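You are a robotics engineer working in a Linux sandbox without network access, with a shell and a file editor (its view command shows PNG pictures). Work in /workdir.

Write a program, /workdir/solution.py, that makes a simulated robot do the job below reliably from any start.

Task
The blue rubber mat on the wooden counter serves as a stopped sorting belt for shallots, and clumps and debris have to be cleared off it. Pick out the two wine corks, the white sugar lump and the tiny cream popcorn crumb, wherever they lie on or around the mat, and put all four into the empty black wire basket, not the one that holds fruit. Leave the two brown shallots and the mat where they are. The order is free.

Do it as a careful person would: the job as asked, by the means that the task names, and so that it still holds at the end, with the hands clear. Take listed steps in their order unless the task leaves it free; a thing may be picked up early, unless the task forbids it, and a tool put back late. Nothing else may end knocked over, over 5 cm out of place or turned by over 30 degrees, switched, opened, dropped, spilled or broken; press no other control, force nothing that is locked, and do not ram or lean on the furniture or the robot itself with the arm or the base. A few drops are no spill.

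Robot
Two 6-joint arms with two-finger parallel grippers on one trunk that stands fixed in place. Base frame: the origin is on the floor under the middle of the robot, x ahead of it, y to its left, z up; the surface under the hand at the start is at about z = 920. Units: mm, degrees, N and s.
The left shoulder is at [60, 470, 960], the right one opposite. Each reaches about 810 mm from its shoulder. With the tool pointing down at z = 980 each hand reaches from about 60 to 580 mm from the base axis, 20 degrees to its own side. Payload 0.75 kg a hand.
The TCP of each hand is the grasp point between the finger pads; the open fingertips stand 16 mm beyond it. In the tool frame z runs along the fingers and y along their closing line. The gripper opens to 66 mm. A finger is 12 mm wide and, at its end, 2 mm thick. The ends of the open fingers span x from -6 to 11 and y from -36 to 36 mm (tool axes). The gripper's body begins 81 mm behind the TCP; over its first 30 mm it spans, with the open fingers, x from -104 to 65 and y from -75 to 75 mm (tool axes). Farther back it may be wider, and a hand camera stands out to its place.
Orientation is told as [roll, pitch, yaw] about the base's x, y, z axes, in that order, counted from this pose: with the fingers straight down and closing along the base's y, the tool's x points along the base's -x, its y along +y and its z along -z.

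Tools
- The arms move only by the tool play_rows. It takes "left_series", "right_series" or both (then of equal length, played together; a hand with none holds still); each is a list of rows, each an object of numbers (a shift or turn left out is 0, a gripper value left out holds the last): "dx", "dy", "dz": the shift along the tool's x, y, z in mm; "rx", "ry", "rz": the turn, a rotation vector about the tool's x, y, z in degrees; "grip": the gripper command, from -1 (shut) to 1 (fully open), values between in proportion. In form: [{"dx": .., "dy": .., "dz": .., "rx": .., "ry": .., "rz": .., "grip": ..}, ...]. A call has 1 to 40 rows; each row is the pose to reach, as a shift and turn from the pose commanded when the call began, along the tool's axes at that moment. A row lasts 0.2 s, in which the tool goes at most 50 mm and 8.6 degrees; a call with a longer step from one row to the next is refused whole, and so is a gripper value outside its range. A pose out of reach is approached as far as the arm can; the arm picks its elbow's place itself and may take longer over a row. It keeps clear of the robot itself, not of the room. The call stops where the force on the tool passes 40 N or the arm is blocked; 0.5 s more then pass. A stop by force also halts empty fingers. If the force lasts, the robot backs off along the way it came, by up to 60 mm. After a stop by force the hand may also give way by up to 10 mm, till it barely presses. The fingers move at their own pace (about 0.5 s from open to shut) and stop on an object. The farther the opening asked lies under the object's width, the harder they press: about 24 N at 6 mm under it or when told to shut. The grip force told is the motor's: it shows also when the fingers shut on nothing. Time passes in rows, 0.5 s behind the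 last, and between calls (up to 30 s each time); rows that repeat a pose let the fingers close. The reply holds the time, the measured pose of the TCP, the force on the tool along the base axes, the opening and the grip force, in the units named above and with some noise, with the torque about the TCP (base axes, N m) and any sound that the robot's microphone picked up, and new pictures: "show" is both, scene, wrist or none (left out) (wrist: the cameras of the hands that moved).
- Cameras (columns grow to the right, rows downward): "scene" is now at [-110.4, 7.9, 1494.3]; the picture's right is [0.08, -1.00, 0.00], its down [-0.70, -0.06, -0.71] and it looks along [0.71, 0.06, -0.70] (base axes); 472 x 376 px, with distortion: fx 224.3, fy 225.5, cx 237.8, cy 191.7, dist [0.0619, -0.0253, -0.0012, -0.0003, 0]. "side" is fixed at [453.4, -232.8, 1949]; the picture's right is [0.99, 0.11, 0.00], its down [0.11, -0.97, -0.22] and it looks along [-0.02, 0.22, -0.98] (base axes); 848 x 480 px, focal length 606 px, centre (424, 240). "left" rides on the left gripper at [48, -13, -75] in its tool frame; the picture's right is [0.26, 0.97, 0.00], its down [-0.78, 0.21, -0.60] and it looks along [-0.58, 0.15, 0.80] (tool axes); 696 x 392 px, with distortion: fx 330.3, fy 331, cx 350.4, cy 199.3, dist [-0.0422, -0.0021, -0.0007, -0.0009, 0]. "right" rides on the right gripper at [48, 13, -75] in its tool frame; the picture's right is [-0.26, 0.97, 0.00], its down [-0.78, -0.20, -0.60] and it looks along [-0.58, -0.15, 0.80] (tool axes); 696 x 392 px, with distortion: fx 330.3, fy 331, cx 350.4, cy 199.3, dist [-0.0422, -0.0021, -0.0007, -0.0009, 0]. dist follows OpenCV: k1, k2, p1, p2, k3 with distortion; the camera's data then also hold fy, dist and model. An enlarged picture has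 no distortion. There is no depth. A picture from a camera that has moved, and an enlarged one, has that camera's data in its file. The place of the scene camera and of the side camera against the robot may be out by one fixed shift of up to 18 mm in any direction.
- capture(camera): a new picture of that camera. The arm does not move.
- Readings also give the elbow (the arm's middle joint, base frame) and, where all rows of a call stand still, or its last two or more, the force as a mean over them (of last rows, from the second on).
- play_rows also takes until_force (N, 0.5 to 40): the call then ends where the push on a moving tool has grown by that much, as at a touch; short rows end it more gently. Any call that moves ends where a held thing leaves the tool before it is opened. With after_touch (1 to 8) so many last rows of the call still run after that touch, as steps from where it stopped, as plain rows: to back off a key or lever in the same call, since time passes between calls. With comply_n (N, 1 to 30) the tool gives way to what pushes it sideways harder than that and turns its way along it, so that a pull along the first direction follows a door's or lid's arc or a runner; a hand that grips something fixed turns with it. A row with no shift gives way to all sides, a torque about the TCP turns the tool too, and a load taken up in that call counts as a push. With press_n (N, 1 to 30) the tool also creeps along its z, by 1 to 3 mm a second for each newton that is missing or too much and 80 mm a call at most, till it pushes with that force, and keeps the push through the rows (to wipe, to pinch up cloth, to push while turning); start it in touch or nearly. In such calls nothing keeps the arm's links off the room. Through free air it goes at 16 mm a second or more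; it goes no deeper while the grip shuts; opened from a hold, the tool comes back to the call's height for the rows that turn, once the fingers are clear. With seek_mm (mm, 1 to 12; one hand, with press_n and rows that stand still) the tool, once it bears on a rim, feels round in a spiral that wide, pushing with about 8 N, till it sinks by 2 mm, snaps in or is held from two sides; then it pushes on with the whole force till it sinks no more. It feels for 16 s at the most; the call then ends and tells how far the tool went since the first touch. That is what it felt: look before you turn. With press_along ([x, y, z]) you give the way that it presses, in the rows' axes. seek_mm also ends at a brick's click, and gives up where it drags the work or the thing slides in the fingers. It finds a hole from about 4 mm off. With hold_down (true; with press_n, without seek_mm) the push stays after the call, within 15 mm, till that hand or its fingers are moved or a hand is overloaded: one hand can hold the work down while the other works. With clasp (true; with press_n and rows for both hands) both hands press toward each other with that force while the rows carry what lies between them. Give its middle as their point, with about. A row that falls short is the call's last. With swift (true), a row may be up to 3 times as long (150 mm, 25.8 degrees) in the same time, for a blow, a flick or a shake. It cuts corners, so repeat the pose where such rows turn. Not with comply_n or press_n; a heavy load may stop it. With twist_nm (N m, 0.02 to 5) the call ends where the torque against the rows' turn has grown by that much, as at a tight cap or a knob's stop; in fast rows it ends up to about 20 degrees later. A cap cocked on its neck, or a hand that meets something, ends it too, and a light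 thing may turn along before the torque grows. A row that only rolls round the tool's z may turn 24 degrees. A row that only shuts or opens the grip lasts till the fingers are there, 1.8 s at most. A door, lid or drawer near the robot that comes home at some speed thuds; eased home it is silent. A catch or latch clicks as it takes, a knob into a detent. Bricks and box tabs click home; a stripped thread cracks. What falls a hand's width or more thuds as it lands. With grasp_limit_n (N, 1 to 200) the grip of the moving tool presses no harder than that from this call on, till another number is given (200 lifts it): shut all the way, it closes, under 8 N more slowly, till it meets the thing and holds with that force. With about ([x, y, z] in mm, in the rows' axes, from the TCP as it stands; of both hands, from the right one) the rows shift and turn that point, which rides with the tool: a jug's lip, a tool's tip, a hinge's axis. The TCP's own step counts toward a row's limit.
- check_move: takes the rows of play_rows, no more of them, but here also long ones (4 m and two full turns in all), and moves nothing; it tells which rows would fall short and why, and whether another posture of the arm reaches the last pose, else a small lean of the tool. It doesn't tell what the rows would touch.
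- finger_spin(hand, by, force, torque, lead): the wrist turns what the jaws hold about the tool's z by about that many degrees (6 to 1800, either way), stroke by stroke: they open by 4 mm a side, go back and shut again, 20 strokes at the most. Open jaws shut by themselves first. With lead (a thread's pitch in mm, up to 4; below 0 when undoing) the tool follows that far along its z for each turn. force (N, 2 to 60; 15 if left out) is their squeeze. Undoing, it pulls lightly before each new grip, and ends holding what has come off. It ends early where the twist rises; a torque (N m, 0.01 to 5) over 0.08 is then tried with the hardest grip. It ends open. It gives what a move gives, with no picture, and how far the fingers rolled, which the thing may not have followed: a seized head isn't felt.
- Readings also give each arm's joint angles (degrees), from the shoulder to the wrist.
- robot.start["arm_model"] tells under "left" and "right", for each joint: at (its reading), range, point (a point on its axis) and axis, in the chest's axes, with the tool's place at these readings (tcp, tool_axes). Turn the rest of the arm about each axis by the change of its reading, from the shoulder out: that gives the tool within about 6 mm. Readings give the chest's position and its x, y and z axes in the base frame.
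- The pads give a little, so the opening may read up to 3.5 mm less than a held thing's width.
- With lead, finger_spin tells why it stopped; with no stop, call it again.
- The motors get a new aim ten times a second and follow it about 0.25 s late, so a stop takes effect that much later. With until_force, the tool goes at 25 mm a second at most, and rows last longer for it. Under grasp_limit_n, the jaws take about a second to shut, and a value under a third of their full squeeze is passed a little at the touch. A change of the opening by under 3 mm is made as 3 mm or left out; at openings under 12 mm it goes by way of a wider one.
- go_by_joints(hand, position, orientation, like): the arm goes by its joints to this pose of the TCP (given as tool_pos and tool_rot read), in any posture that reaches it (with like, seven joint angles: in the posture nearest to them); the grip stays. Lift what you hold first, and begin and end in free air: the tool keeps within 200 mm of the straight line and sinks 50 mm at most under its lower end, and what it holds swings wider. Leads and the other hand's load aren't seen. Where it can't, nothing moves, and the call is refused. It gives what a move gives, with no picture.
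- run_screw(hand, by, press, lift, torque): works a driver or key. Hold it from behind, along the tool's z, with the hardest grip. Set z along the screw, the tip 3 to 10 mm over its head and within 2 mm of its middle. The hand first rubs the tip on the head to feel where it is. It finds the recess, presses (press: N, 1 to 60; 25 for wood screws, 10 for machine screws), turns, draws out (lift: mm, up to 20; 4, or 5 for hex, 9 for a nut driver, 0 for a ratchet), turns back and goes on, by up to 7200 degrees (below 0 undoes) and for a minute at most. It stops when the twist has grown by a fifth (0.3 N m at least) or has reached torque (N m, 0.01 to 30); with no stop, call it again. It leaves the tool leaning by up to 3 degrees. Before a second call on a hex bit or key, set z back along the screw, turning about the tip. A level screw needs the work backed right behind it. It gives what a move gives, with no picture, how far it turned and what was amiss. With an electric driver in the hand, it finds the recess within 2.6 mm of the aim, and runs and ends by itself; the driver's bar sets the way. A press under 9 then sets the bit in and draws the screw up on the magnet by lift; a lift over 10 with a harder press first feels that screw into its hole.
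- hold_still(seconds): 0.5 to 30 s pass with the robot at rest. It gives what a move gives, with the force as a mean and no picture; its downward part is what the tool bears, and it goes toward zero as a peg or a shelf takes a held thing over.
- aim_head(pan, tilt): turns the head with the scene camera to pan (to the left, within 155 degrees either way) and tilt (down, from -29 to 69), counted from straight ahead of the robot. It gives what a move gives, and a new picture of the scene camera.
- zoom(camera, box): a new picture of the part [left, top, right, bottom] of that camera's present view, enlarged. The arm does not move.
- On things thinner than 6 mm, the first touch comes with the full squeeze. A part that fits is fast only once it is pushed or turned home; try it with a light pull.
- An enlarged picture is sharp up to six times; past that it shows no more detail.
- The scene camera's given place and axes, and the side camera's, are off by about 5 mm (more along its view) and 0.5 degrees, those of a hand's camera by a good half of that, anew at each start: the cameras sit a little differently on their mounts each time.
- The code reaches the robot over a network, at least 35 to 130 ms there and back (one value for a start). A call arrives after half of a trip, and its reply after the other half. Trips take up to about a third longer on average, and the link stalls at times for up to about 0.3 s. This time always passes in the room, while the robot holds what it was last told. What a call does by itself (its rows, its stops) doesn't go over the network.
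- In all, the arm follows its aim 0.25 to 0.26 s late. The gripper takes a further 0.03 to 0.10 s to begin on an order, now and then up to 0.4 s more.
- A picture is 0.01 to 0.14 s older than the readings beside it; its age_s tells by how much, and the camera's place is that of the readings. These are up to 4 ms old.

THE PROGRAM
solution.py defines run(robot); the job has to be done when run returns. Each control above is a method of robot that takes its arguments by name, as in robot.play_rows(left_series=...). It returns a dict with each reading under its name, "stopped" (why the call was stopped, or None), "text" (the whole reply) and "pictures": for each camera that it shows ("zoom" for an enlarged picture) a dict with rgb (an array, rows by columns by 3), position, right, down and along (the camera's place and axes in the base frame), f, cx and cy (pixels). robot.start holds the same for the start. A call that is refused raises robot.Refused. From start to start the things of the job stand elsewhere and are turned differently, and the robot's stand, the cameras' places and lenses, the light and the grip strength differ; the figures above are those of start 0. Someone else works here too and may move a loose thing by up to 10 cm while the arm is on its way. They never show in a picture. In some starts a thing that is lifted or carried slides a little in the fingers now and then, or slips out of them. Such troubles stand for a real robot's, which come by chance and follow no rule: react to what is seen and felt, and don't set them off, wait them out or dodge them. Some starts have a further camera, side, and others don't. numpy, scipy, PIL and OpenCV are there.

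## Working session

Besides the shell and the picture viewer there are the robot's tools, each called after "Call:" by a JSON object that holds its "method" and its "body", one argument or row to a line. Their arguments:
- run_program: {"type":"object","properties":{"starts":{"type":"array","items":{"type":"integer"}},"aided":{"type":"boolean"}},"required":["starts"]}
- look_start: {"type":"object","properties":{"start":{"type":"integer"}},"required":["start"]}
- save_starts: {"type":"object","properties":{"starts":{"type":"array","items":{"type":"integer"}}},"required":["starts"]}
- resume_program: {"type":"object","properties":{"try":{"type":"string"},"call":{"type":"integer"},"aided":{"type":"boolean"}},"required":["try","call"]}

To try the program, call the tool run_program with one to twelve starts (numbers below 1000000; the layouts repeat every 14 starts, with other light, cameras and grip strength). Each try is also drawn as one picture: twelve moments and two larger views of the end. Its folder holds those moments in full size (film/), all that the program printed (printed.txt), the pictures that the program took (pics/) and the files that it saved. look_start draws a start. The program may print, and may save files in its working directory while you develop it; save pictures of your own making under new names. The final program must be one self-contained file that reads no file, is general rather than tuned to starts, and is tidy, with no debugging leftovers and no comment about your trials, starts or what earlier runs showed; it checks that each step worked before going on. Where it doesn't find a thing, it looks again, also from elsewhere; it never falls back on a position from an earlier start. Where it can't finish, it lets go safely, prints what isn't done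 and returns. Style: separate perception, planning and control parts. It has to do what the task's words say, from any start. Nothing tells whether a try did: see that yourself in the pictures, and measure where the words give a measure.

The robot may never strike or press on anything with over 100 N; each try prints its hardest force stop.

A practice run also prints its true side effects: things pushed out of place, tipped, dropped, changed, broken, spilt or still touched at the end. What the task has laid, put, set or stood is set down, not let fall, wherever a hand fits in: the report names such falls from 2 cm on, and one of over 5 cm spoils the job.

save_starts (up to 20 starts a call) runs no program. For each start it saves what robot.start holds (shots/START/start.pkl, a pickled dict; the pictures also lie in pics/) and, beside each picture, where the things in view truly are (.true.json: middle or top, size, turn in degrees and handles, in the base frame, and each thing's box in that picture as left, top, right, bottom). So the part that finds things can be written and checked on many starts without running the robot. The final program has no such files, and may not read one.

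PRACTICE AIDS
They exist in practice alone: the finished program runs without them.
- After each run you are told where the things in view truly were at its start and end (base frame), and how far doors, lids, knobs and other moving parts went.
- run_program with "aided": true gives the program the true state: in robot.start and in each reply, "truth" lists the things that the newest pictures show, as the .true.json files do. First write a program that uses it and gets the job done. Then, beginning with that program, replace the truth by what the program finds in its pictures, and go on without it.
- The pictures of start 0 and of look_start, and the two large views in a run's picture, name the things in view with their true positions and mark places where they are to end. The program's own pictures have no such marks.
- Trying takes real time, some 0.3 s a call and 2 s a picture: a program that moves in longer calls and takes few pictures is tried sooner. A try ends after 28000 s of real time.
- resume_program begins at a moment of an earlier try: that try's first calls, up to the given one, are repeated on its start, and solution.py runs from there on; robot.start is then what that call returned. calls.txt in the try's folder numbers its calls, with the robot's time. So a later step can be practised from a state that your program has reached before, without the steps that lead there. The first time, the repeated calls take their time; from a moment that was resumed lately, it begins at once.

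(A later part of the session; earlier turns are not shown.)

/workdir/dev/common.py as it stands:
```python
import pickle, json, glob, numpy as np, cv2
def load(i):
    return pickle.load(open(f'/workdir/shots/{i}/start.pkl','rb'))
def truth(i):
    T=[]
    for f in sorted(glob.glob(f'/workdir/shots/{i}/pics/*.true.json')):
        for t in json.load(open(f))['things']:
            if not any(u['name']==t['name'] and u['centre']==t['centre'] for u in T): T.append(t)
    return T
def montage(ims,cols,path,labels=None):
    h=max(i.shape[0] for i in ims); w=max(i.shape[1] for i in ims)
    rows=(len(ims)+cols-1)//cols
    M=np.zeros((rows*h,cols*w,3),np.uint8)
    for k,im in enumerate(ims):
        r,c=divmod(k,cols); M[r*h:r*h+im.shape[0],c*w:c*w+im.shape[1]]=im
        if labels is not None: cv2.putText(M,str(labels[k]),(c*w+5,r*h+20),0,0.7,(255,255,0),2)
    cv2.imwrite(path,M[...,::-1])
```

```bash
cd /workdir; awk -F'[][ ]+' '($2>=46)' runs/007_start8/log.txt | grep -v "follow\|take_in" | cut -c1-190 | sed 's/; the commanded.*//'
```

```text
[ 46   83.5] survey MAP cork(414,64 y0 s0.94) sugar(664,102 y96 s0.87) cork(588,197 y0 s0.91) popco(483,237 y0 s0.84) shall(503,314 y81 s0.78) shall(706,316 y87 s0.89) | stored 
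[ 46   83.5] next_transfer taker None cost 8.0 diff 0.8
[ 46   83.5] >pick right cork(414,64 y0 s0.94) yaw 56 lean 34 open 48 bend 40 cost 0.8
[ 52   98.3] REACH right cork(414,65 y0 s0.96) yaw 57 lean 34 open 48 bend 40 cost 0.9 tcp [415.1  67.2 950.3]
[ 60  109.7] approach right err [ 0.6 -0.5 -2. ] joints [-0.   0.1  0.3 -0.3 -0.3  0.4] force [4.9, 4.7, -7.6]
[ 63  112.4] grip right (0, 14) width 20.9 force 11.5
[ 66  118.7] REACH right cork(660,-108 y149 s0.96) yaw 26 lean 47 open 34 bend 26 cost 7.2 tcp [ 660.7 -107.5  955.7]
[ 74  132.1] approach right err [-1.  -0.7 -3.3] joints [ 0.  -0.1  0.5 -0.   0.   0.2] force [23.9, 15.0, 0.4]
[ 77  133.6] grip right (33.9,) width 33.8 force 0.1
[ 84  145.8] survey MAP sugar(664,102 y96 s0.87) cork(588,197 y0 s0.91) popco(483,237 y0 s0.84) shall(503,314 y81 s0.78) shall(706,316 y87 s0.89) | stored cork(660,-108 y149 s0.96)
[ 84  145.8] next_transfer taker right cost 18.6 diff 1.3
[ 84  145.8] >pick left popco(483,237 y0 s0.84) yaw -29 lean 1 open 37 bend 51 cost 0.0
[ 90  157.7] REACH left popco(480,236 y0 s0.86) yaw -29 lean 1 open 37 bend 52 cost 0.0 tcp [483.2 234.2 939.8]
[ 95  165.3] approach left err [-0.1  0.7  0.6] joints [ 0.1 -0.1  0.1 -0.   0.1  0.2] force [-5.0, 4.8, 5.9]
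[ 98  171.5] grip left (0, 5) width 18.0 force 3.1
[ 99  173.0] grip left (np.float64(36.89114015323004),) width 36.5 force 0.1
[100  175.3] PRINT the fingers shut to 18 mm on the popcorn crumb
[103  178.9] survey MAP sugar(664,102 y96 s0.87) cork(588,197 y0 s0.90) popco(481,233 y0 s0.84) shall(503,314 y81 s0.79) shall(706,316 y87 s0.89) | stored cork(660,-108 y149 s0.96)
[103  178.9] next_transfer taker right cost 19.2 diff 1.9
[103  178.9] >pick left popco(481,233 y0 s0.84) yaw -78 lean 13 open 37 bend 64 cost 0.6
[109  189.9] REACH left popco(479,232 y0 s0.85) yaw -78 lean 13 open 37 bend 65 cost 0.6 tcp [479.  231.1 941.3]
[114  197.5] approach left err [-0.1 -0.   0.9] joints [-0.  -0.2  0.1  0.1 -0.1 -0.2] force [18.7, -7.7, 7.1]
[117  200.8] grip left (0, 5) width 8.6 force 13.6
[120  205.9] REACH left popco(437,71 y35 s0.85) yaw -43 lean 13 open 22 bend 57 cost 5.2 tcp [438.1  70.  942.2]
[128  217.0] approach left err [-0.5  0.8 -0.2] joints [-0.   0.1 -0.2  0.1  0.6 -0.5] force [6.8, -5.4, -4.2]
[131  218.5] grip left (21.6,) width 21.6 force 0.0
[135  225.3] survey MAP popco(437,71 y0 s0.90) sugar(664,102 y96 s0.87) cork(588,197 y0 s0.91) shall(503,314 y81 s0.79) shall(706,316 y87 s0.89) | stored cork(660,-108 y149 s0.96)
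[135  225.3] next_transfer taker None cost 13.5 diff 1.3
[135  225.3] >pick right popco(437,71 y0 s0.90) yaw 55 lean 37 open 37 bend 39 cost 1.3
[141  238.9] REACH right popco(437,73 y0 s0.80) yaw 56 lean 38 open 37 bend 39 cost 1.3 tcp [435.7  70.8 941.9]
[151  252.5] approach right err [ 1.  -0.5  0.8] joints [-0.1 -0.1  0.2 -0.2 -0.3  0. ] force [12.2, 13.4, 10.9]
[154  258.6] grip right (0, 5) width 33.4 force 4.2
[155  260.8] grip right (np.float64(36.584632066179196),) width 36.2 force 0.0
[156  263.2] PRINT the fingers shut to 33 mm on the popcorn crumb
[159  268.3] survey MAP popco(436,71 y0 s0.90) sugar(664,102 y96 s0.88) cork(588,197 y0 s0.91) shall(503,315 y81 s0.79) shall(706,316 y93 s0.89) | stored cork(660,-108 y149 s0.96)
[159  268.3] next_transfer taker None cost 15.5 diff 4.1
[159  268.3] >pick right popco(436,71 y0 s0.90) yaw 21 lean 46 open 36 bend 38 cost 4.1
[165  281.4] REACH right popco(438,72 y0 s0.87) yaw 21 lean 45 open 37 bend 37 cost 4.0 tcp [435.4  71.  941.3]
[172  291.4] approach right err [0.8 0.4 0.6] joints [ 0.   0.1 -0.2 -0.5  0.   0.1] force [-11.3, -22.8, 1.0]
[175  294.5] grip right (0, 5) width 11.0 force 6.7
[178  301.2] REACH right popco(646,-66 y18 s0.87) yaw 40 lean 50 open 24 bend 29 cost 12.2 tcp [641.8 -67.  954. ]
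[187  315.5] approach right err [-1.4  0.9  0.7] joints [ 0.1  0.1 -0.5  0.1  0.8 -0. ] force [-3.8, -1.6, -1.5]
[190  316.8] grip right (24.0,) width 24.0 force 0.0
[197  329.0] survey MAP sugar(664,102 y96 s0.88) cork(588,197 y0 s0.91) shall(503,315 y81 s0.79) shall(706,316 y93 s0.89) | stored cork(660,-108 y149 s0.96) popco(646,-66 y18 s0.87)
[197  329.0] next_transfer taker right cost 18.3 diff 1.6
[197  329.0] >pick left cork(588,197 y0 s0.91) yaw -27 lean 20 open 48 bend 43 cost 0.0
[203  341.4] REACH left cork(586,196 y0 s0.94) yaw -28 lean 20 open 48 bend 44 cost 0.0 tcp [587.8 194.9 950.1]
[210  351.5] approach left err [-2.2  0.5 -1.5] joints [-0.  -0.   0.2 -0.1  0.4  0. ] force [-9.0, 4.6, -3.8]
[213  354.2] grip left (0, 14) width 21.1 force 12.2
[216  359.2] REACH left cork(438,71 y161 s0.94) yaw -46 lean 20 open 34 bend 64 cost 5.2 tcp [439.3  69.3 951.1]
[222  368.2] approach left err [-0.5  0.3  0.5] joints [-0.   0.  -0.2  0.   0.4  0.3] force [12.8, -12.7, -2.7]
[225  369.7] grip left (34.1,) width 33.8 force 0.1
[229  376.5] survey MAP cork(441,70 y0 s0.93) sugar(664,102 y96 s0.88) shall(503,315 y81 s0.79) shall(706,316 y93 s0.89) | stored cork(660,-108 y149 s0.96) popco(646,-66 y18 s0.87)
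[229  376.5] next_transfer taker None cost 15.4 diff 4.8
[229  376.5] >pick right cork(441,70 y0 s0.93) yaw 22 lean 49 open 48 bend 38 cost 4.8
[235  391.2] REACH right cork(439,69 y0 s0.81) yaw 23 lean 47 open 48 bend 37 cost 4.4 tcp [442.9  70.9 949.4]
[242  401.1] approach right err [ 0.7 -1.2 -1.4] joints [-0.1  0.1  0.   0.3  0.2 -0. ] force [1.9, 2.9, 5.0]
[245  404.0] grip right (0, 14) width 20.2 force 13.2
[248  410.1] REACH right cork(632,-63 y23 s0.81) yaw 45 lean 51 open 33 bend 30 cost 10.6 tcp [635.1 -60.4 963.6]
[256  423.3] approach right err [-0.4  1.2  1.2] joints [ 0.  -0.  -0.1  0.6 -0.1 -0.6] force [-3.1, -2.4, -7.4]
[259  424.8] grip right (33.2,) width 33.1 force 0.0
[266  436.9] survey MAP sugar(664,102 y96 s0.88) shall(503,315 y81 s0.80) shall(706,316 y93 s0.89) | stored cork(660,-108 y149 s0.96) popco(646,-66 y18 s0.87) cork(632,-63 y23 s0.81)
[266  436.9] next_transfer taker right cost 32.9 diff 12.9
[266  436.9] >pick left sugar(664,102 y96 s0.88) yaw -11 lean 51 open 52 bend 38 cost 11.8
[272  448.8] REACH left sugar(664,102 y99 s0.87) yaw -9 lean 51 open 54 bend 38 cost 14.3 tcp [662.1 102.6 940.7]
[278  457.6] approach left err [-1.  -0.6  1.4] joints [-0.  -0.3  0.2 -0.4  0.   0.5] force [25.3, -19.1, 0.1]
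[281  460.5] grip left (0, 12) width 29.3 force 9.9
[283  465.9] STOPPED stopped in row 8 (left hand): the held thing left the tool
[283  465.9] PRINT the left arm was stopped: stopped in row 8 (left hand): the held thing left the tool
[286  470.4] survey MAP sugar*(495,84 y51 s0.85) shall(503,315 y81 s0.80) shall(706,316 y93 s0.89) | stored cork(660,-108 y149 s0.96) popco(646,-66 y18 s0.87) cork(632,-63 y23 s0.81)
[286  470.4] next_transfer taker right cost 22.1 diff 1.5
[286  470.4] >pick left sugar*(495,84 y51 s0.85) yaw -39 lean 15 open 53 bend 43 cost 0.0
[292  482.2] REACH left sugar*(493,83 y57 s0.89) yaw -36 lean 16 open 54 bend 44 cost 0.3 tcp [494.5  82.4 941.5]
[294  486.3] approach left err [-0.1  0.3  0.5] joints [ 0.  -0.1  0.  -0.1  0.   0.1] force [1.6, -1.6, 7.8]
[297  489.8] grip left (0, 12) width 26.4 force 9.9
[300  494.1] REACH left sugar*(438,71 y47 s0.89) yaw -46 lean 15 open 39 bend 60 cost 5.2 tcp [439.1  70.3 942.6]
[304  500.7] approach left err [-0.1  0.7 -0.3] joints [ 0.   0.1 -0.1  0.1  0.3 -0.1] force [-10.2, 10.3, -0.8]
[307  502.2] grip left (39.4,) width 39.4 force 0.1
[311  508.9] survey MAP sugar*(440,73 y45 s0.87) shall(503,315 y81 s0.79) shall(706,316 y93 s0.89) | stored cork(660,-108 y149 s0.96) popco(646,-66 y18 s0.87) cork(632,-63 y23 s0.81)
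[311  508.9] next_transfer taker None cost 21.4 diff 6.2
[311  508.9] >pick right sugar*(440,73 y45 s0.87) yaw 40 lean 40 open 40 bend 38 cost 6.2
[317  523.0] REACH right sugar*(440,73 y45 s0.89) yaw 40 lean 40 open 40 bend 39 cost 6.2 tcp [439.4  72.8 941.7]
[322  530.6] approach right err [0.3 0.5 0.5] joints [ 0.   0.2 -0.5  0.1  0.3 -0.2] force [9.0, 15.1, 0.2]
[325  533.9] grip right (0, 12) width 11.3 force 10.8
[328  540.5] REACH right sugar*(683,-93 y33 s0.89) yaw 27 lean 53 open 24 bend 22 cost 15.7 tcp [680.3 -93.7 947.1]
[330  548.6] PRINT something holds the right hand back
[332  552.7] REACH right sugar*(437,70 y59 s0.89) yaw 54 lean 39 open 24 bend 42 cost 5.6 tcp [436.2  69.3 943. ]
[339  562.8] approach right err [0.2 0.  2.4] joints [ 0.1 -0.4  0.5 -0.4 -0.6  0.4] force [15.8, 22.5, 5.4]
[342  564.3] grip right (24.3,) width 24.2 force 0.1
[346  572.2] survey MAP sugar*(436,68 y51 s0.88) shall(503,315 y81 s0.79) shall(706,316 y93 s0.89) | stored cork(660,-108 y149 s0.96) popco(646,-66 y18 s0.87) cork(632,-63 y23 s0.81)
[346  572.2] next_transfer taker None cost 22.3 diff 6.8
[346  572.2] >pick right sugar*(436,68 y51 s0.88) yaw 47 lean 37 open 40 bend 39 cost 6.8
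[352  584.9] REACH right sugar*(436,70 y51 s0.88) yaw 47 lean 37 open 40 bend 39 cost 6.9 tcp [435.1  69.1 941.9]
[354  589.0] approach right err [-0.1 -0.   0.3] joints [-0.  -0.   0.   0.1 -0.  -0.1] force [-3.5, -5.7, 4.4]
[357  592.5] grip right (0, 12) width 11.5 force 12.8
[360  598.9] REACH right sugar*(685,-94 y33 s0.88) yaw 28 lean 54 open 24 bend 25 cost 16.1 tcp [681.9 -95.5 953.9]
[368  613.1] STOPPED stopped in row 3 (right hand): the force on the tool passed its limit at 40 N (the readings are from after the stop)
[369  616.7] PRINT the right arm was stopped: stopped in row 3 (right hand): the force on the tool passed its limit at 40 N (the readings are from after the stop)
[371  620.8] REACH right sugar*(434,68 y57 s0.88) yaw 53 lean 37 open 24 bend 41 cost 5.6 tcp [433.7  67.  942.9]
[377  629.9] approach right err [0.3 0.7 1.7] joints [-0.   0.  -0.3  0.2  0.  -0.3] force [8.8, 13.2, -0.2]
[380  631.2] grip right (24.5,) width 24.2 force 0.0
[384  638.9] survey MAP sugar*(434,67 y51 s0.87) shall(503,315 y81 s0.79) shall(706,316 y93 s0.89) | stored cork(660,-108 y149 s0.96) popco(646,-66 y18 s0.87) cork(632,-63 y23 s0.81)
[384  638.9] next_transfer taker None cost 22.5 diff 6.8
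[384  638.9] >pick right sugar*(434,67 y51 s0.87) yaw 47 lean 36 open 40 bend 39 cost 6.8
[390  651.9] REACH right sugar*(434,69 y51 s0.88) yaw 47 lean 37 open 40 bend 39 cost 6.8 tcp [433.6  68.2 941.9]
[394  658.7] approach right err [0.6 0.4 0.1] joints [ 0.   0.1 -0.1 -0.2 -0.2  0.2] force [5.7, 9.8, 8.9]
[397  662.4] grip right (0, 12) width 11.3 force 13.7
[400  668.8] REACH right sugar*(683,-94 y33 s0.88) yaw 28 lean 53 open 24 bend 23 cost 16.1 tcp [680.1 -95.2 947.3]
[402  676.9] PRINT something holds the right hand back
[404  681.0] REACH right sugar*(434,68 y57 s0.88) yaw 53 lean 38 open 24 bend 41 cost 5.6 tcp [433.8  67.  943.1]
[412  692.3] approach right err [-0.2  0.3 -0. ] joints [ 0.1  0.1 -0.1 -0.2  0.1  0.2] force [5.7, 10.7, 12.8]
[415  694.6] grip right (24.3,) width 24.2 force 0.1
[419  702.3] survey MAP sugar*(434,67 y51 s0.87) shall(503,315 y81 s0.79) shall(706,316 y93 s0.89) | stored cork(660,-108 y149 s0.96) popco(646,-66 y18 s0.87) cork(632,-63 y23 s0.81)
[419  702.3] next_transfer taker None cost 22.5 diff 6.8
[419  702.3] >pick right sugar*(434,67 y51 s0.87) yaw 47 lean 36 open 40 bend 39 cost 6.8
[425  716.2] REACH right sugar*(433,67 y51 s0.89) yaw 47 lean 36 open 40 bend 39 cost 6.7 tcp [432.2  66.9 941.9]
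[432  726.2] approach right err [2.1 0.8 0.3] joints [-0.   0.6 -1.1 -0.3  0.5  0.4] force [-13.0, -22.4, -3.6]
[435  729.5] grip right (0, 12) width 11.5 force 10.2
[438  735.7] REACH right sugar*(686,-94 y33 s0.89) yaw 29 lean 55 open 24 bend 25 cost 16.4 tcp [682.5 -95.6 956.4]
[445  748.8] approach right err [ 1.2 -0.4 10.6] joints [ 0.  -0.9  0.4 -0.8 -0.9  0.4] force [1.4, -0.1, 22.8]
[448  750.5] grip right (24.5,) width 24.2 force 0.0
[449  755.3] STOPPED stopped in row 20 (right hand): the force on the tool passed its limit at 40 N (the readings are from after the stop)
[449  755.3] PRINT the right arm was stopped: stopped in row 20 (right hand): the force on the tool passed its limit at 40 N (the readings are from after the stop)
[452  760.5] survey MAP shall(503,315 y81 s0.79) shall(706,316 y93 s0.89) | stored cork(660,-108 y149 s0.96) popco(646,-66 y18 s0.87) cork(632,-63 y23 s0.81)
[452  760.5] PRINT missing Counter({'sugar lump': 1})
```

View /workdir/runs/007_start8/film.png

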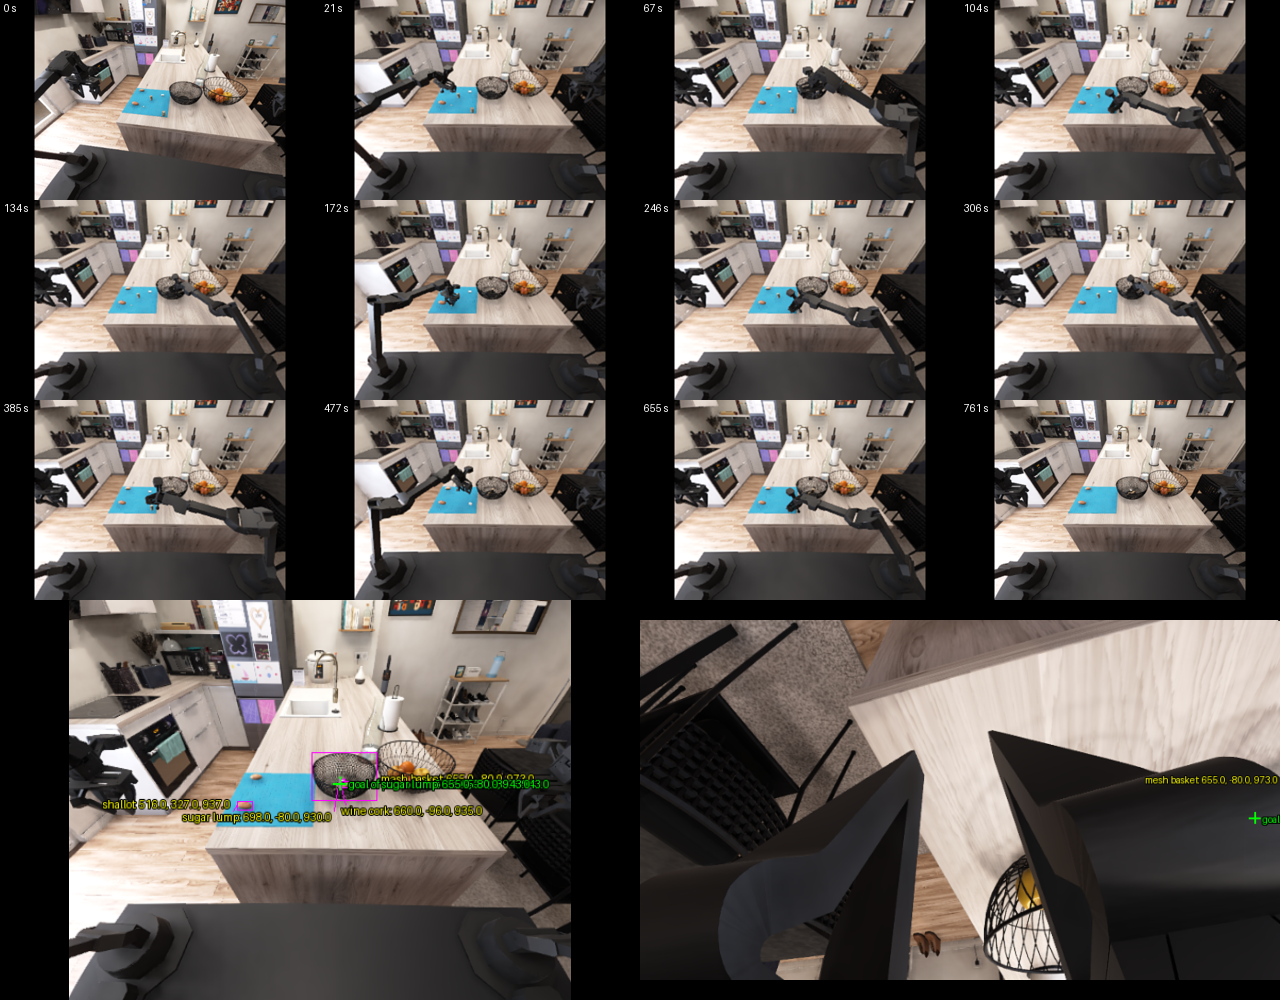

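```bash
cd /workdir/dev; cat > pics.py <<'EOF'
import pickle,sys,numpy as np,cv2
from common import montage
def pics(run,idx,cols=3,w=560,out='view/m.png'):
    L=pickle.load(open(f'/workdir/runs/{run}/log.pkl','rb')); ims=[];lab=[]
    for i in idx:
        for c,p in L[i-1]['pictures'].items():
            im=np.ascontiguousarray(p['rgb']); s=min(w/im.shape[1],w*0.8/im.shape[0])
            ims.append(cv2.resize(im,None,fx=s,fy=s,interpolation=cv2.INTER_AREA)); lab.append(f'{i} {c}')
    montage(ims,cols,'/workdir/dev/'+out,lab)
if __name__=='__main__':
    pics(sys.argv[1],[int(a) for a in sys.argv[2].split(',')],*map(int,sys.argv[3:]))
EOF
python3 pics.py 007_start8 257,258,265,446,447,451 3 560; awk -F'[][ ]+' '($2>=327 && $2<=331) || ($2>=438)' ../runs/007_start8/log.txt | grep follow | cut -c1-150
```

```text
[327  540.5] follow right to [ 683.3  -83.8 1101.3] err [ 3.  -1.8  7.4] F [-7.7, -5.1, 1.4] w 11.3
[329  545.2] follow right to [694.7 -76.5 961.2] err [-3.8  2.  12.5] F [-13.7, -8.6, 6.0] w 11.3
[330  548.6] follow right to [ 683.3  -83.8 1101.3] err [  5.6   1.2 -22.7] F [7.0, 4.9, -6.1] w 11.3
[331  552.7] follow right to [ 448.1   84.4 1006.2] err [-3.  -1.4  5.8] F [2.0, 1.1, 5.7] w 11.3
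[439  740.4] follow right to [696.6 -78.7 970.7] err [ 1.5 -0.4  3.6] F [-16.5, -8.8, -0.7] w 11.5
[440  741.6] follow right to [696.6 -78.7 970.7] err [-0.5  0.7  0.9] F [29.0, 17.3, -1.2] w 11.5
[441  743.1] follow right to [696.6 -78.6 959.8] err [ 1.3  0.7 11. ] F [3.9, 2.6, 11.1] w 11.5
[442  744.5] follow right to [696.6 -78.6 959.8] err [-0.  -0.2 10.9] F [-15.0, -10.3, 9.8] w 11.5
[443  745.9] follow right to [696.6 -78.6 959.8] err [ 2.7  0.7 10.9] F [-9.3, -5.3, 12.3] w 11.5
[444  747.2] follow right to [696.6 -78.6 959.8] err [-0.4  0.3 11.1] F [25.5, 16.4, 11.0] w 11.5
[445  748.8] follow right to [696.6 -78.6 959.8] err [ 1.2 -0.4 10.6] F [1.4, -0.1, 22.8] w 11.5
[450  760.5] follow right to [ 260. -470. 1160.] err [-0.4  1.6 -3.5] F [9.9, 2.6, 8.3] w 24.5
```

View /workdir/dev/view/m.png

```text
The path /workdir/dev/view/m.png does not exist. Please provide a valid path.
```

```bash
cd /workdir/dev; mkdir -p view; python3 pics.py 007_start8 257,258,265,446,447,451 3 560; ls /workdir/view | head -3
```

```text
a.png
b.png
scenes.png
```

View /workdir/dev/view/m.png

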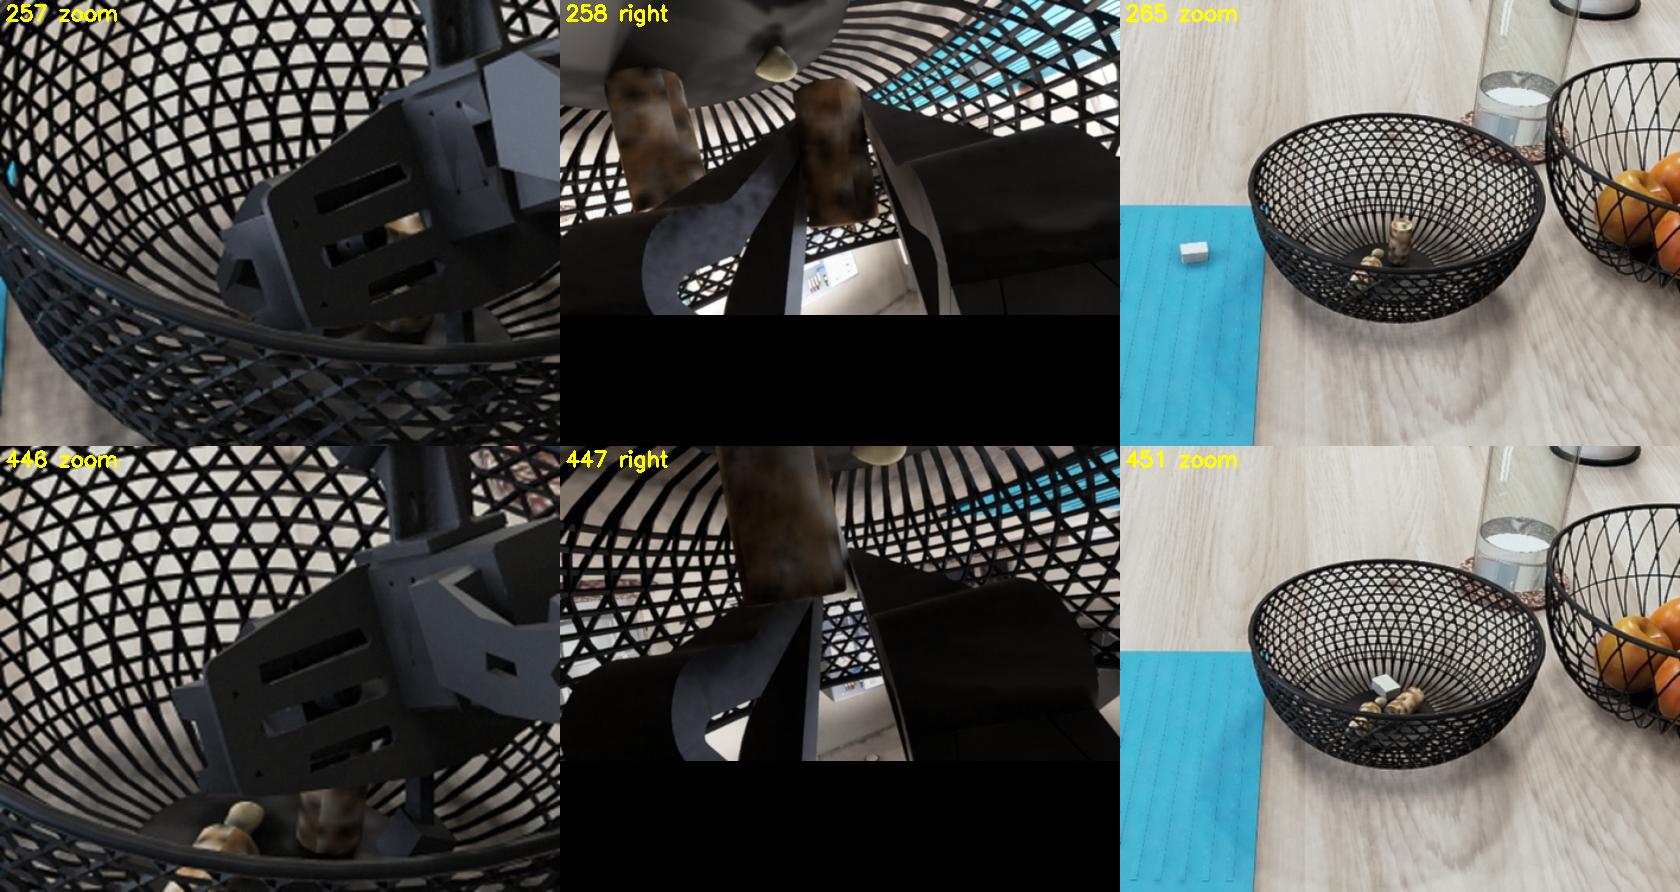

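```bash
cd /workdir/dev; cat > t8.py <<'EOF'
import pickle,sys,glob,numpy as np
from pics import *
ims=[];lab=[]
for run in sys.argv[1:]:
    L=pickle.load(open(f'/workdir/runs/{run}/log.pkl','rb'))
    idx=[i for i in range(60,len(L)-2) if L[i]['call']=='capture' and L[i-1]['call']=='hold_still' and L[i][ 'pictures'].get('right') is not None and L[i-1]['right_gripper_width']>64]
    for i in idx[-3:]:
        ims.append(cv2.resize(np.ascontiguousarray(L[i]['pictures']['right']['rgb']),None,fx=.8,fy=.8,interpolation=cv2.INTER_AREA)); lab.append(f'{run[4:]} {i+1}')
montage(ims,3,'view/m.png',lab)
EOF
python3 t8.py 006_start0 007_start2 007_start8 007_start9;  awk -F'[][ ]+' '($2>=100 && $2<=122)' ../runs/007_start5/log.txt | cut -c1-200
```

```text
[101  173.4] grip right (21.6,) width 21.6 force 0.0
[102  177.4] follow right to [ 620.7  -48.6 1084. ] err [  1.6  -1.3 -19.7] F [-1.4, -1.1, -9.2] w 21.6
[103  180.7] follow right to [ 438.9 -129.2 1105.8] err [0.1 1.2 4.5] F [18.1, 14.6, 9.7] w 66.0
[106  185.8] follow right to [ 260. -470. 1160.] err [0.7 0.4 3.2] F [8.3, 1.9, 9.0] w 66.0
[108  185.8] take_in cork(610,129 y0 s0.90) sugar(567,134 y168 s0.89) cork(476,278 y0 s0.93) shall(453,376 y84 s0.78) shall(655,380 y87 s0.89)
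[108  185.8] survey MAP cork(610,129 y0 s0.90) sugar(567,134 y168 s0.89) cork(476,278 y0 s0.93) shall(453,376 y84 s0.78) shall(655,380 y87 s0.89) | stored popco(618,-32 y153 s0.81)
[108  185.8] next_transfer taker right cost 20.0 diff 6.6
[108  185.8] >pick left sugar(567,134 y168 s0.89) yaw -18 lean 48 open 42 bend 75 cost 4.9
[109  192.6] follow left to [ 505.1  151.1 1085.2] err [ 0.8  1.  -3.3] F [-11.6, 10.5, -3.9] w 42.2
[111  195.1] follow left to [514.9 142.3 993.6] err [ 0.3 -1.6  1.4] F [-11.4, 10.5, -1.6] w 42.2
[113  196.3] take_in cork(561,136 y0 s0.66)
[113  196.3] PRINT the sugar lump is not where it was
[114  202.0] follow left to [ 260.  470. 1160.] err [-2.   0.6 -0.2] F [5.9, -1.4, 5.4] w 42.2
[116  202.0] take_in cork(610,129 y0 s0.90) sugar(567,134 y168 s0.90) cork(476,278 y0 s0.93) shall(453,376 y84 s0.78) shall(655,380 y87 s0.89)
[116  202.0] survey MAP cork(610,129 y0 s0.90) sugar(567,134 y168 s0.90) cork(476,278 y0 s0.93) shall(453,376 y84 s0.78) shall(655,380 y87 s0.89) | stored popco(618,-32 y153 s0.81)
[116  202.0] next_transfer taker right cost 19.8 diff 6.6
[116  202.0] >pick left sugar(567,134 y168 s0.90) yaw -18 lean 48 open 42 bend 75 cost 4.9
[117  208.1] follow left to [ 504.5  150.9 1085.4] err [-0.1  0.3 -2.6] F [-11.3, 11.1, -3.3] w 42.2
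[119  210.6] follow left to [514.4 142.1 993.9] err [ 0.6 -0.7  0.3] F [0.8, 0.4, 3.0] w 42.2
[121  211.8] take_in cork(561,137 y0 s0.64)
[121  211.8] PRINT the sugar lump is not where it was
[122  217.3] follow left to [ 260.  470. 1160.] err [1.1 1.2 0.7] F [8.1, -1.4, 8.7] w 42.2
```

View /workdir/dev/view/m.png

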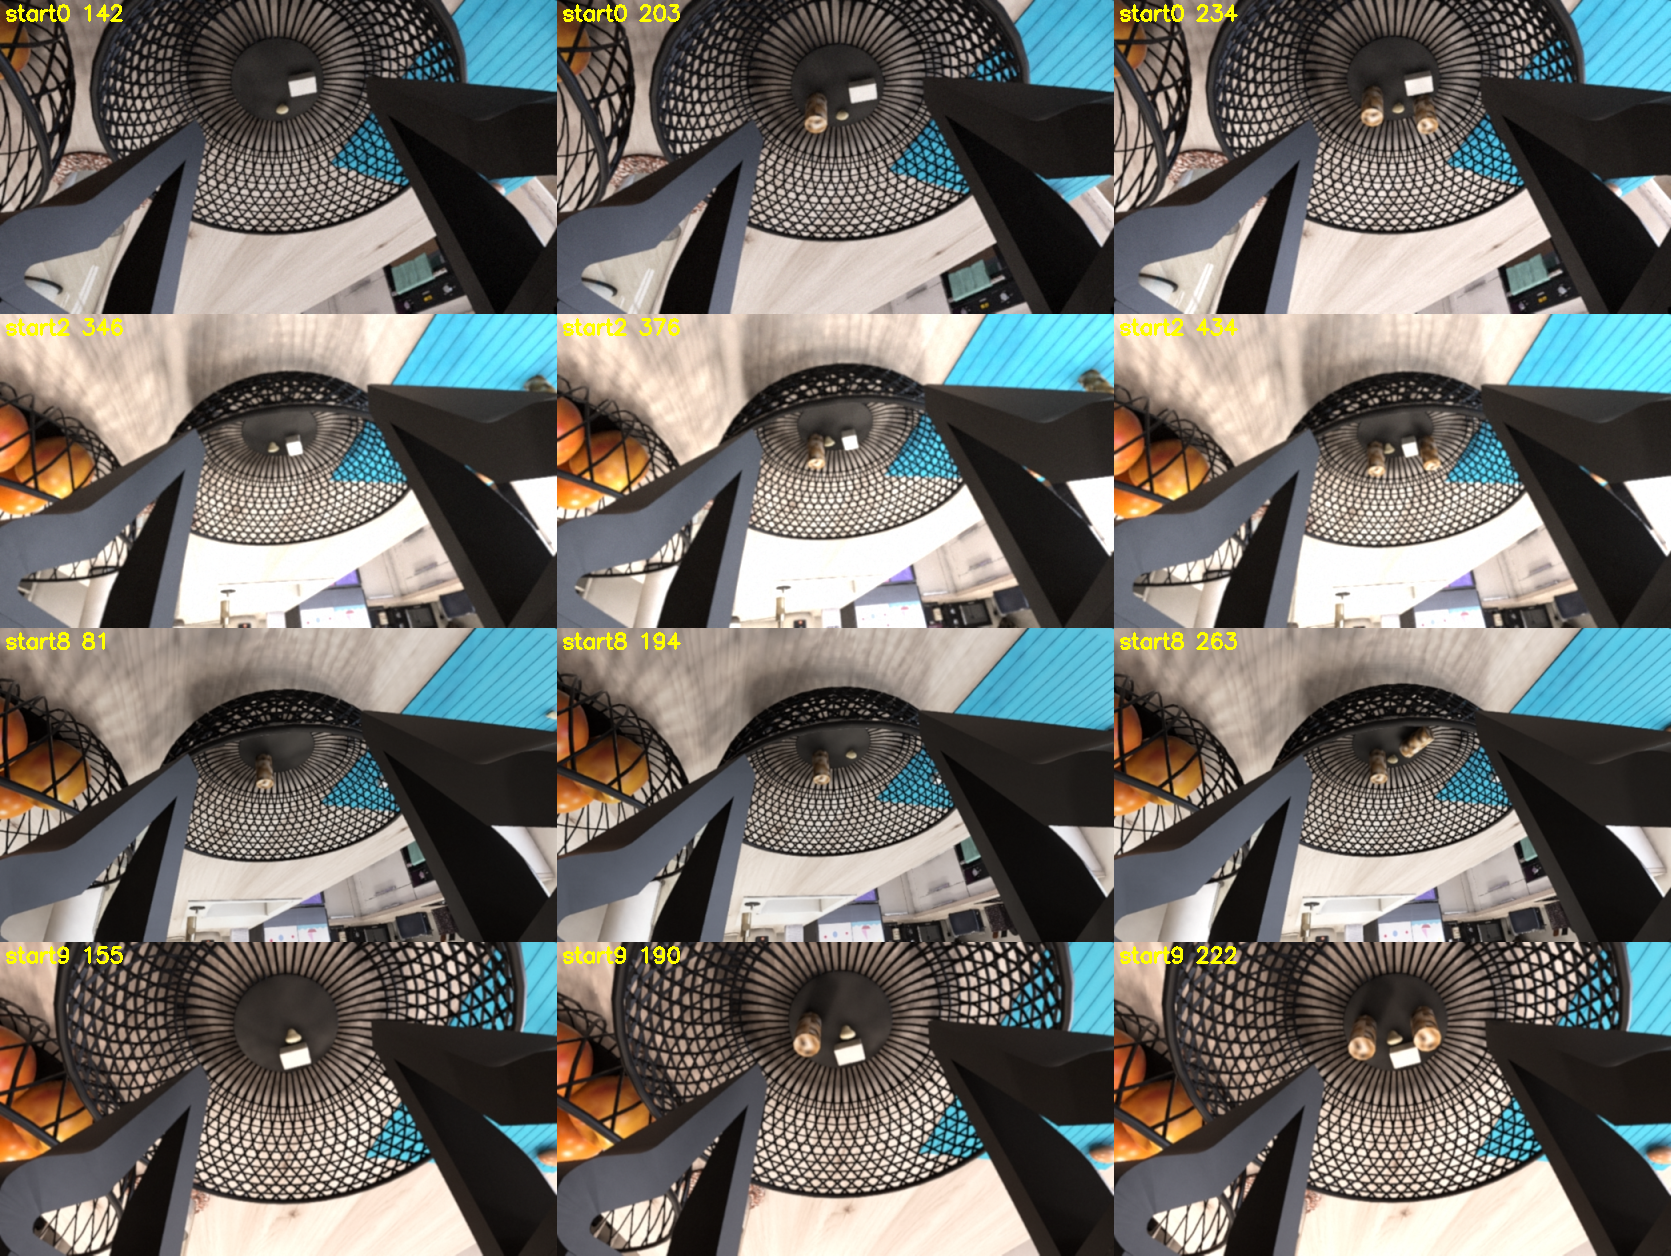

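```bash
cd /workdir/dev; python3 pics.py 007_start5 108,113,52,58 2 800; awk -F'[][ ]+' '($2>=46 && $2<=100)' ../runs/007_start5/log.txt | grep -v follow| cut -c1-200
```

```text
[ 47   84.7] take_in cork(610,129 y0 s0.90) sugar(567,134 y168 s0.90) popco(565,226 y0 s0.83) cork(476,278 y0 s0.93) shall(452,376 y84 s0.78) shall(656,381 y90 s0.89)
[ 47   84.7] survey MAP cork(610,129 y0 s0.90) sugar(567,134 y168 s0.90) popco(565,226 y0 s0.83) cork(476,278 y0 s0.93) shall(452,376 y84 s0.78) shall(656,381 y90 s0.89) | stored 
[ 47   84.7] next_transfer taker right cost 13.6 diff 1.8
[ 47   84.7] >pick left popco(565,226 y0 s0.83) yaw -26 lean 19 open 37 bend 57 cost 0.0
[ 52   94.1] take_in sugar(565,133 y168 s0.90) popco(563,225 y0 s0.85) shall(655,382 y90 s0.88)
[ 53   96.4] REACH left popco(563,225 y0 s0.85) yaw -26 lean 19 open 37 bend 58 cost 0.0 tcp [563.2 225.2 941.8]
[ 56  101.8] approach left err [ 0.1 -0.3  0.8] joints [-0.   0.  -0.2 -0.1  0.1 -0.2] force [-19.4, 9.6, -0.7]
[ 59  105.1] grip left (0, 5) width 11.3 force 4.1
[ 62  110.3] REACH left popco(386,128 y162 s0.85) yaw -44 lean 19 open 24 bend 86 cost 7.6 tcp [386.2 128.  942.7]
[ 66  117.2] approach left err [0.2 0.3 0.3] joints [ 0.1 -0.1  0.1 -0.  -0.1  0.3] force [11.7, -12.8, -0.8]
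[ 69  118.8] grip left (24.3,) width 24.2 force 0.1
[ 73  125.3] take_in cork(610,129 y0 s0.90) sugar(567,134 y168 s0.90) popco(390,129 y0 s0.84) cork(476,278 y0 s0.93) shall(453,376 y84 s0.78) shall(656,381 y90 s0.89)
[ 73  125.3] survey MAP cork(610,129 y0 s0.90) sugar(567,134 y168 s0.90) popco(390,129 y0 s0.84) cork(476,278 y0 s0.93) shall(453,376 y84 s0.78) shall(656,381 y90 s0.89) | stored 
[ 73  125.3] next_transfer taker None cost 8.7 diff 1.9
[ 73  125.3] >pick right popco(390,129 y0 s0.84) yaw 60 lean 41 open 37 bend 38 cost 1.9
[ 78  136.4] take_in cork*(624,134 y21 s0.57) sugar(570,137 y171 s0.56) popco(391,131 y0 s0.81) cork(479,283 y0 s0.85)
[ 79  140.4] REACH right popco(391,131 y0 s0.81) yaw 60 lean 41 open 37 bend 38 cost 1.9 tcp [389.5 128.4 941.6]
[ 86  150.7] approach right err [ 0.5 -0.2  1.6] joints [-0.1 -0.2  0.2  0.2 -0.2 -0.3] force [16.3, 25.7, 3.3]
[ 89  154.2] grip right (0, 5) width 8.6 force 13.9
[ 92  160.6] REACH right popco(618,-32 y153 s0.81) yaw 33 lean 44 open 22 bend 27 cost 6.6 tcp [616.5 -35.3 943.6]
[ 98  171.7] approach right err [0.2 0.1 2.2] joints [-0.  -0.1 -0.2  0.1  0.1 -0.1] force [-10.2, -7.8, 7.0]
```

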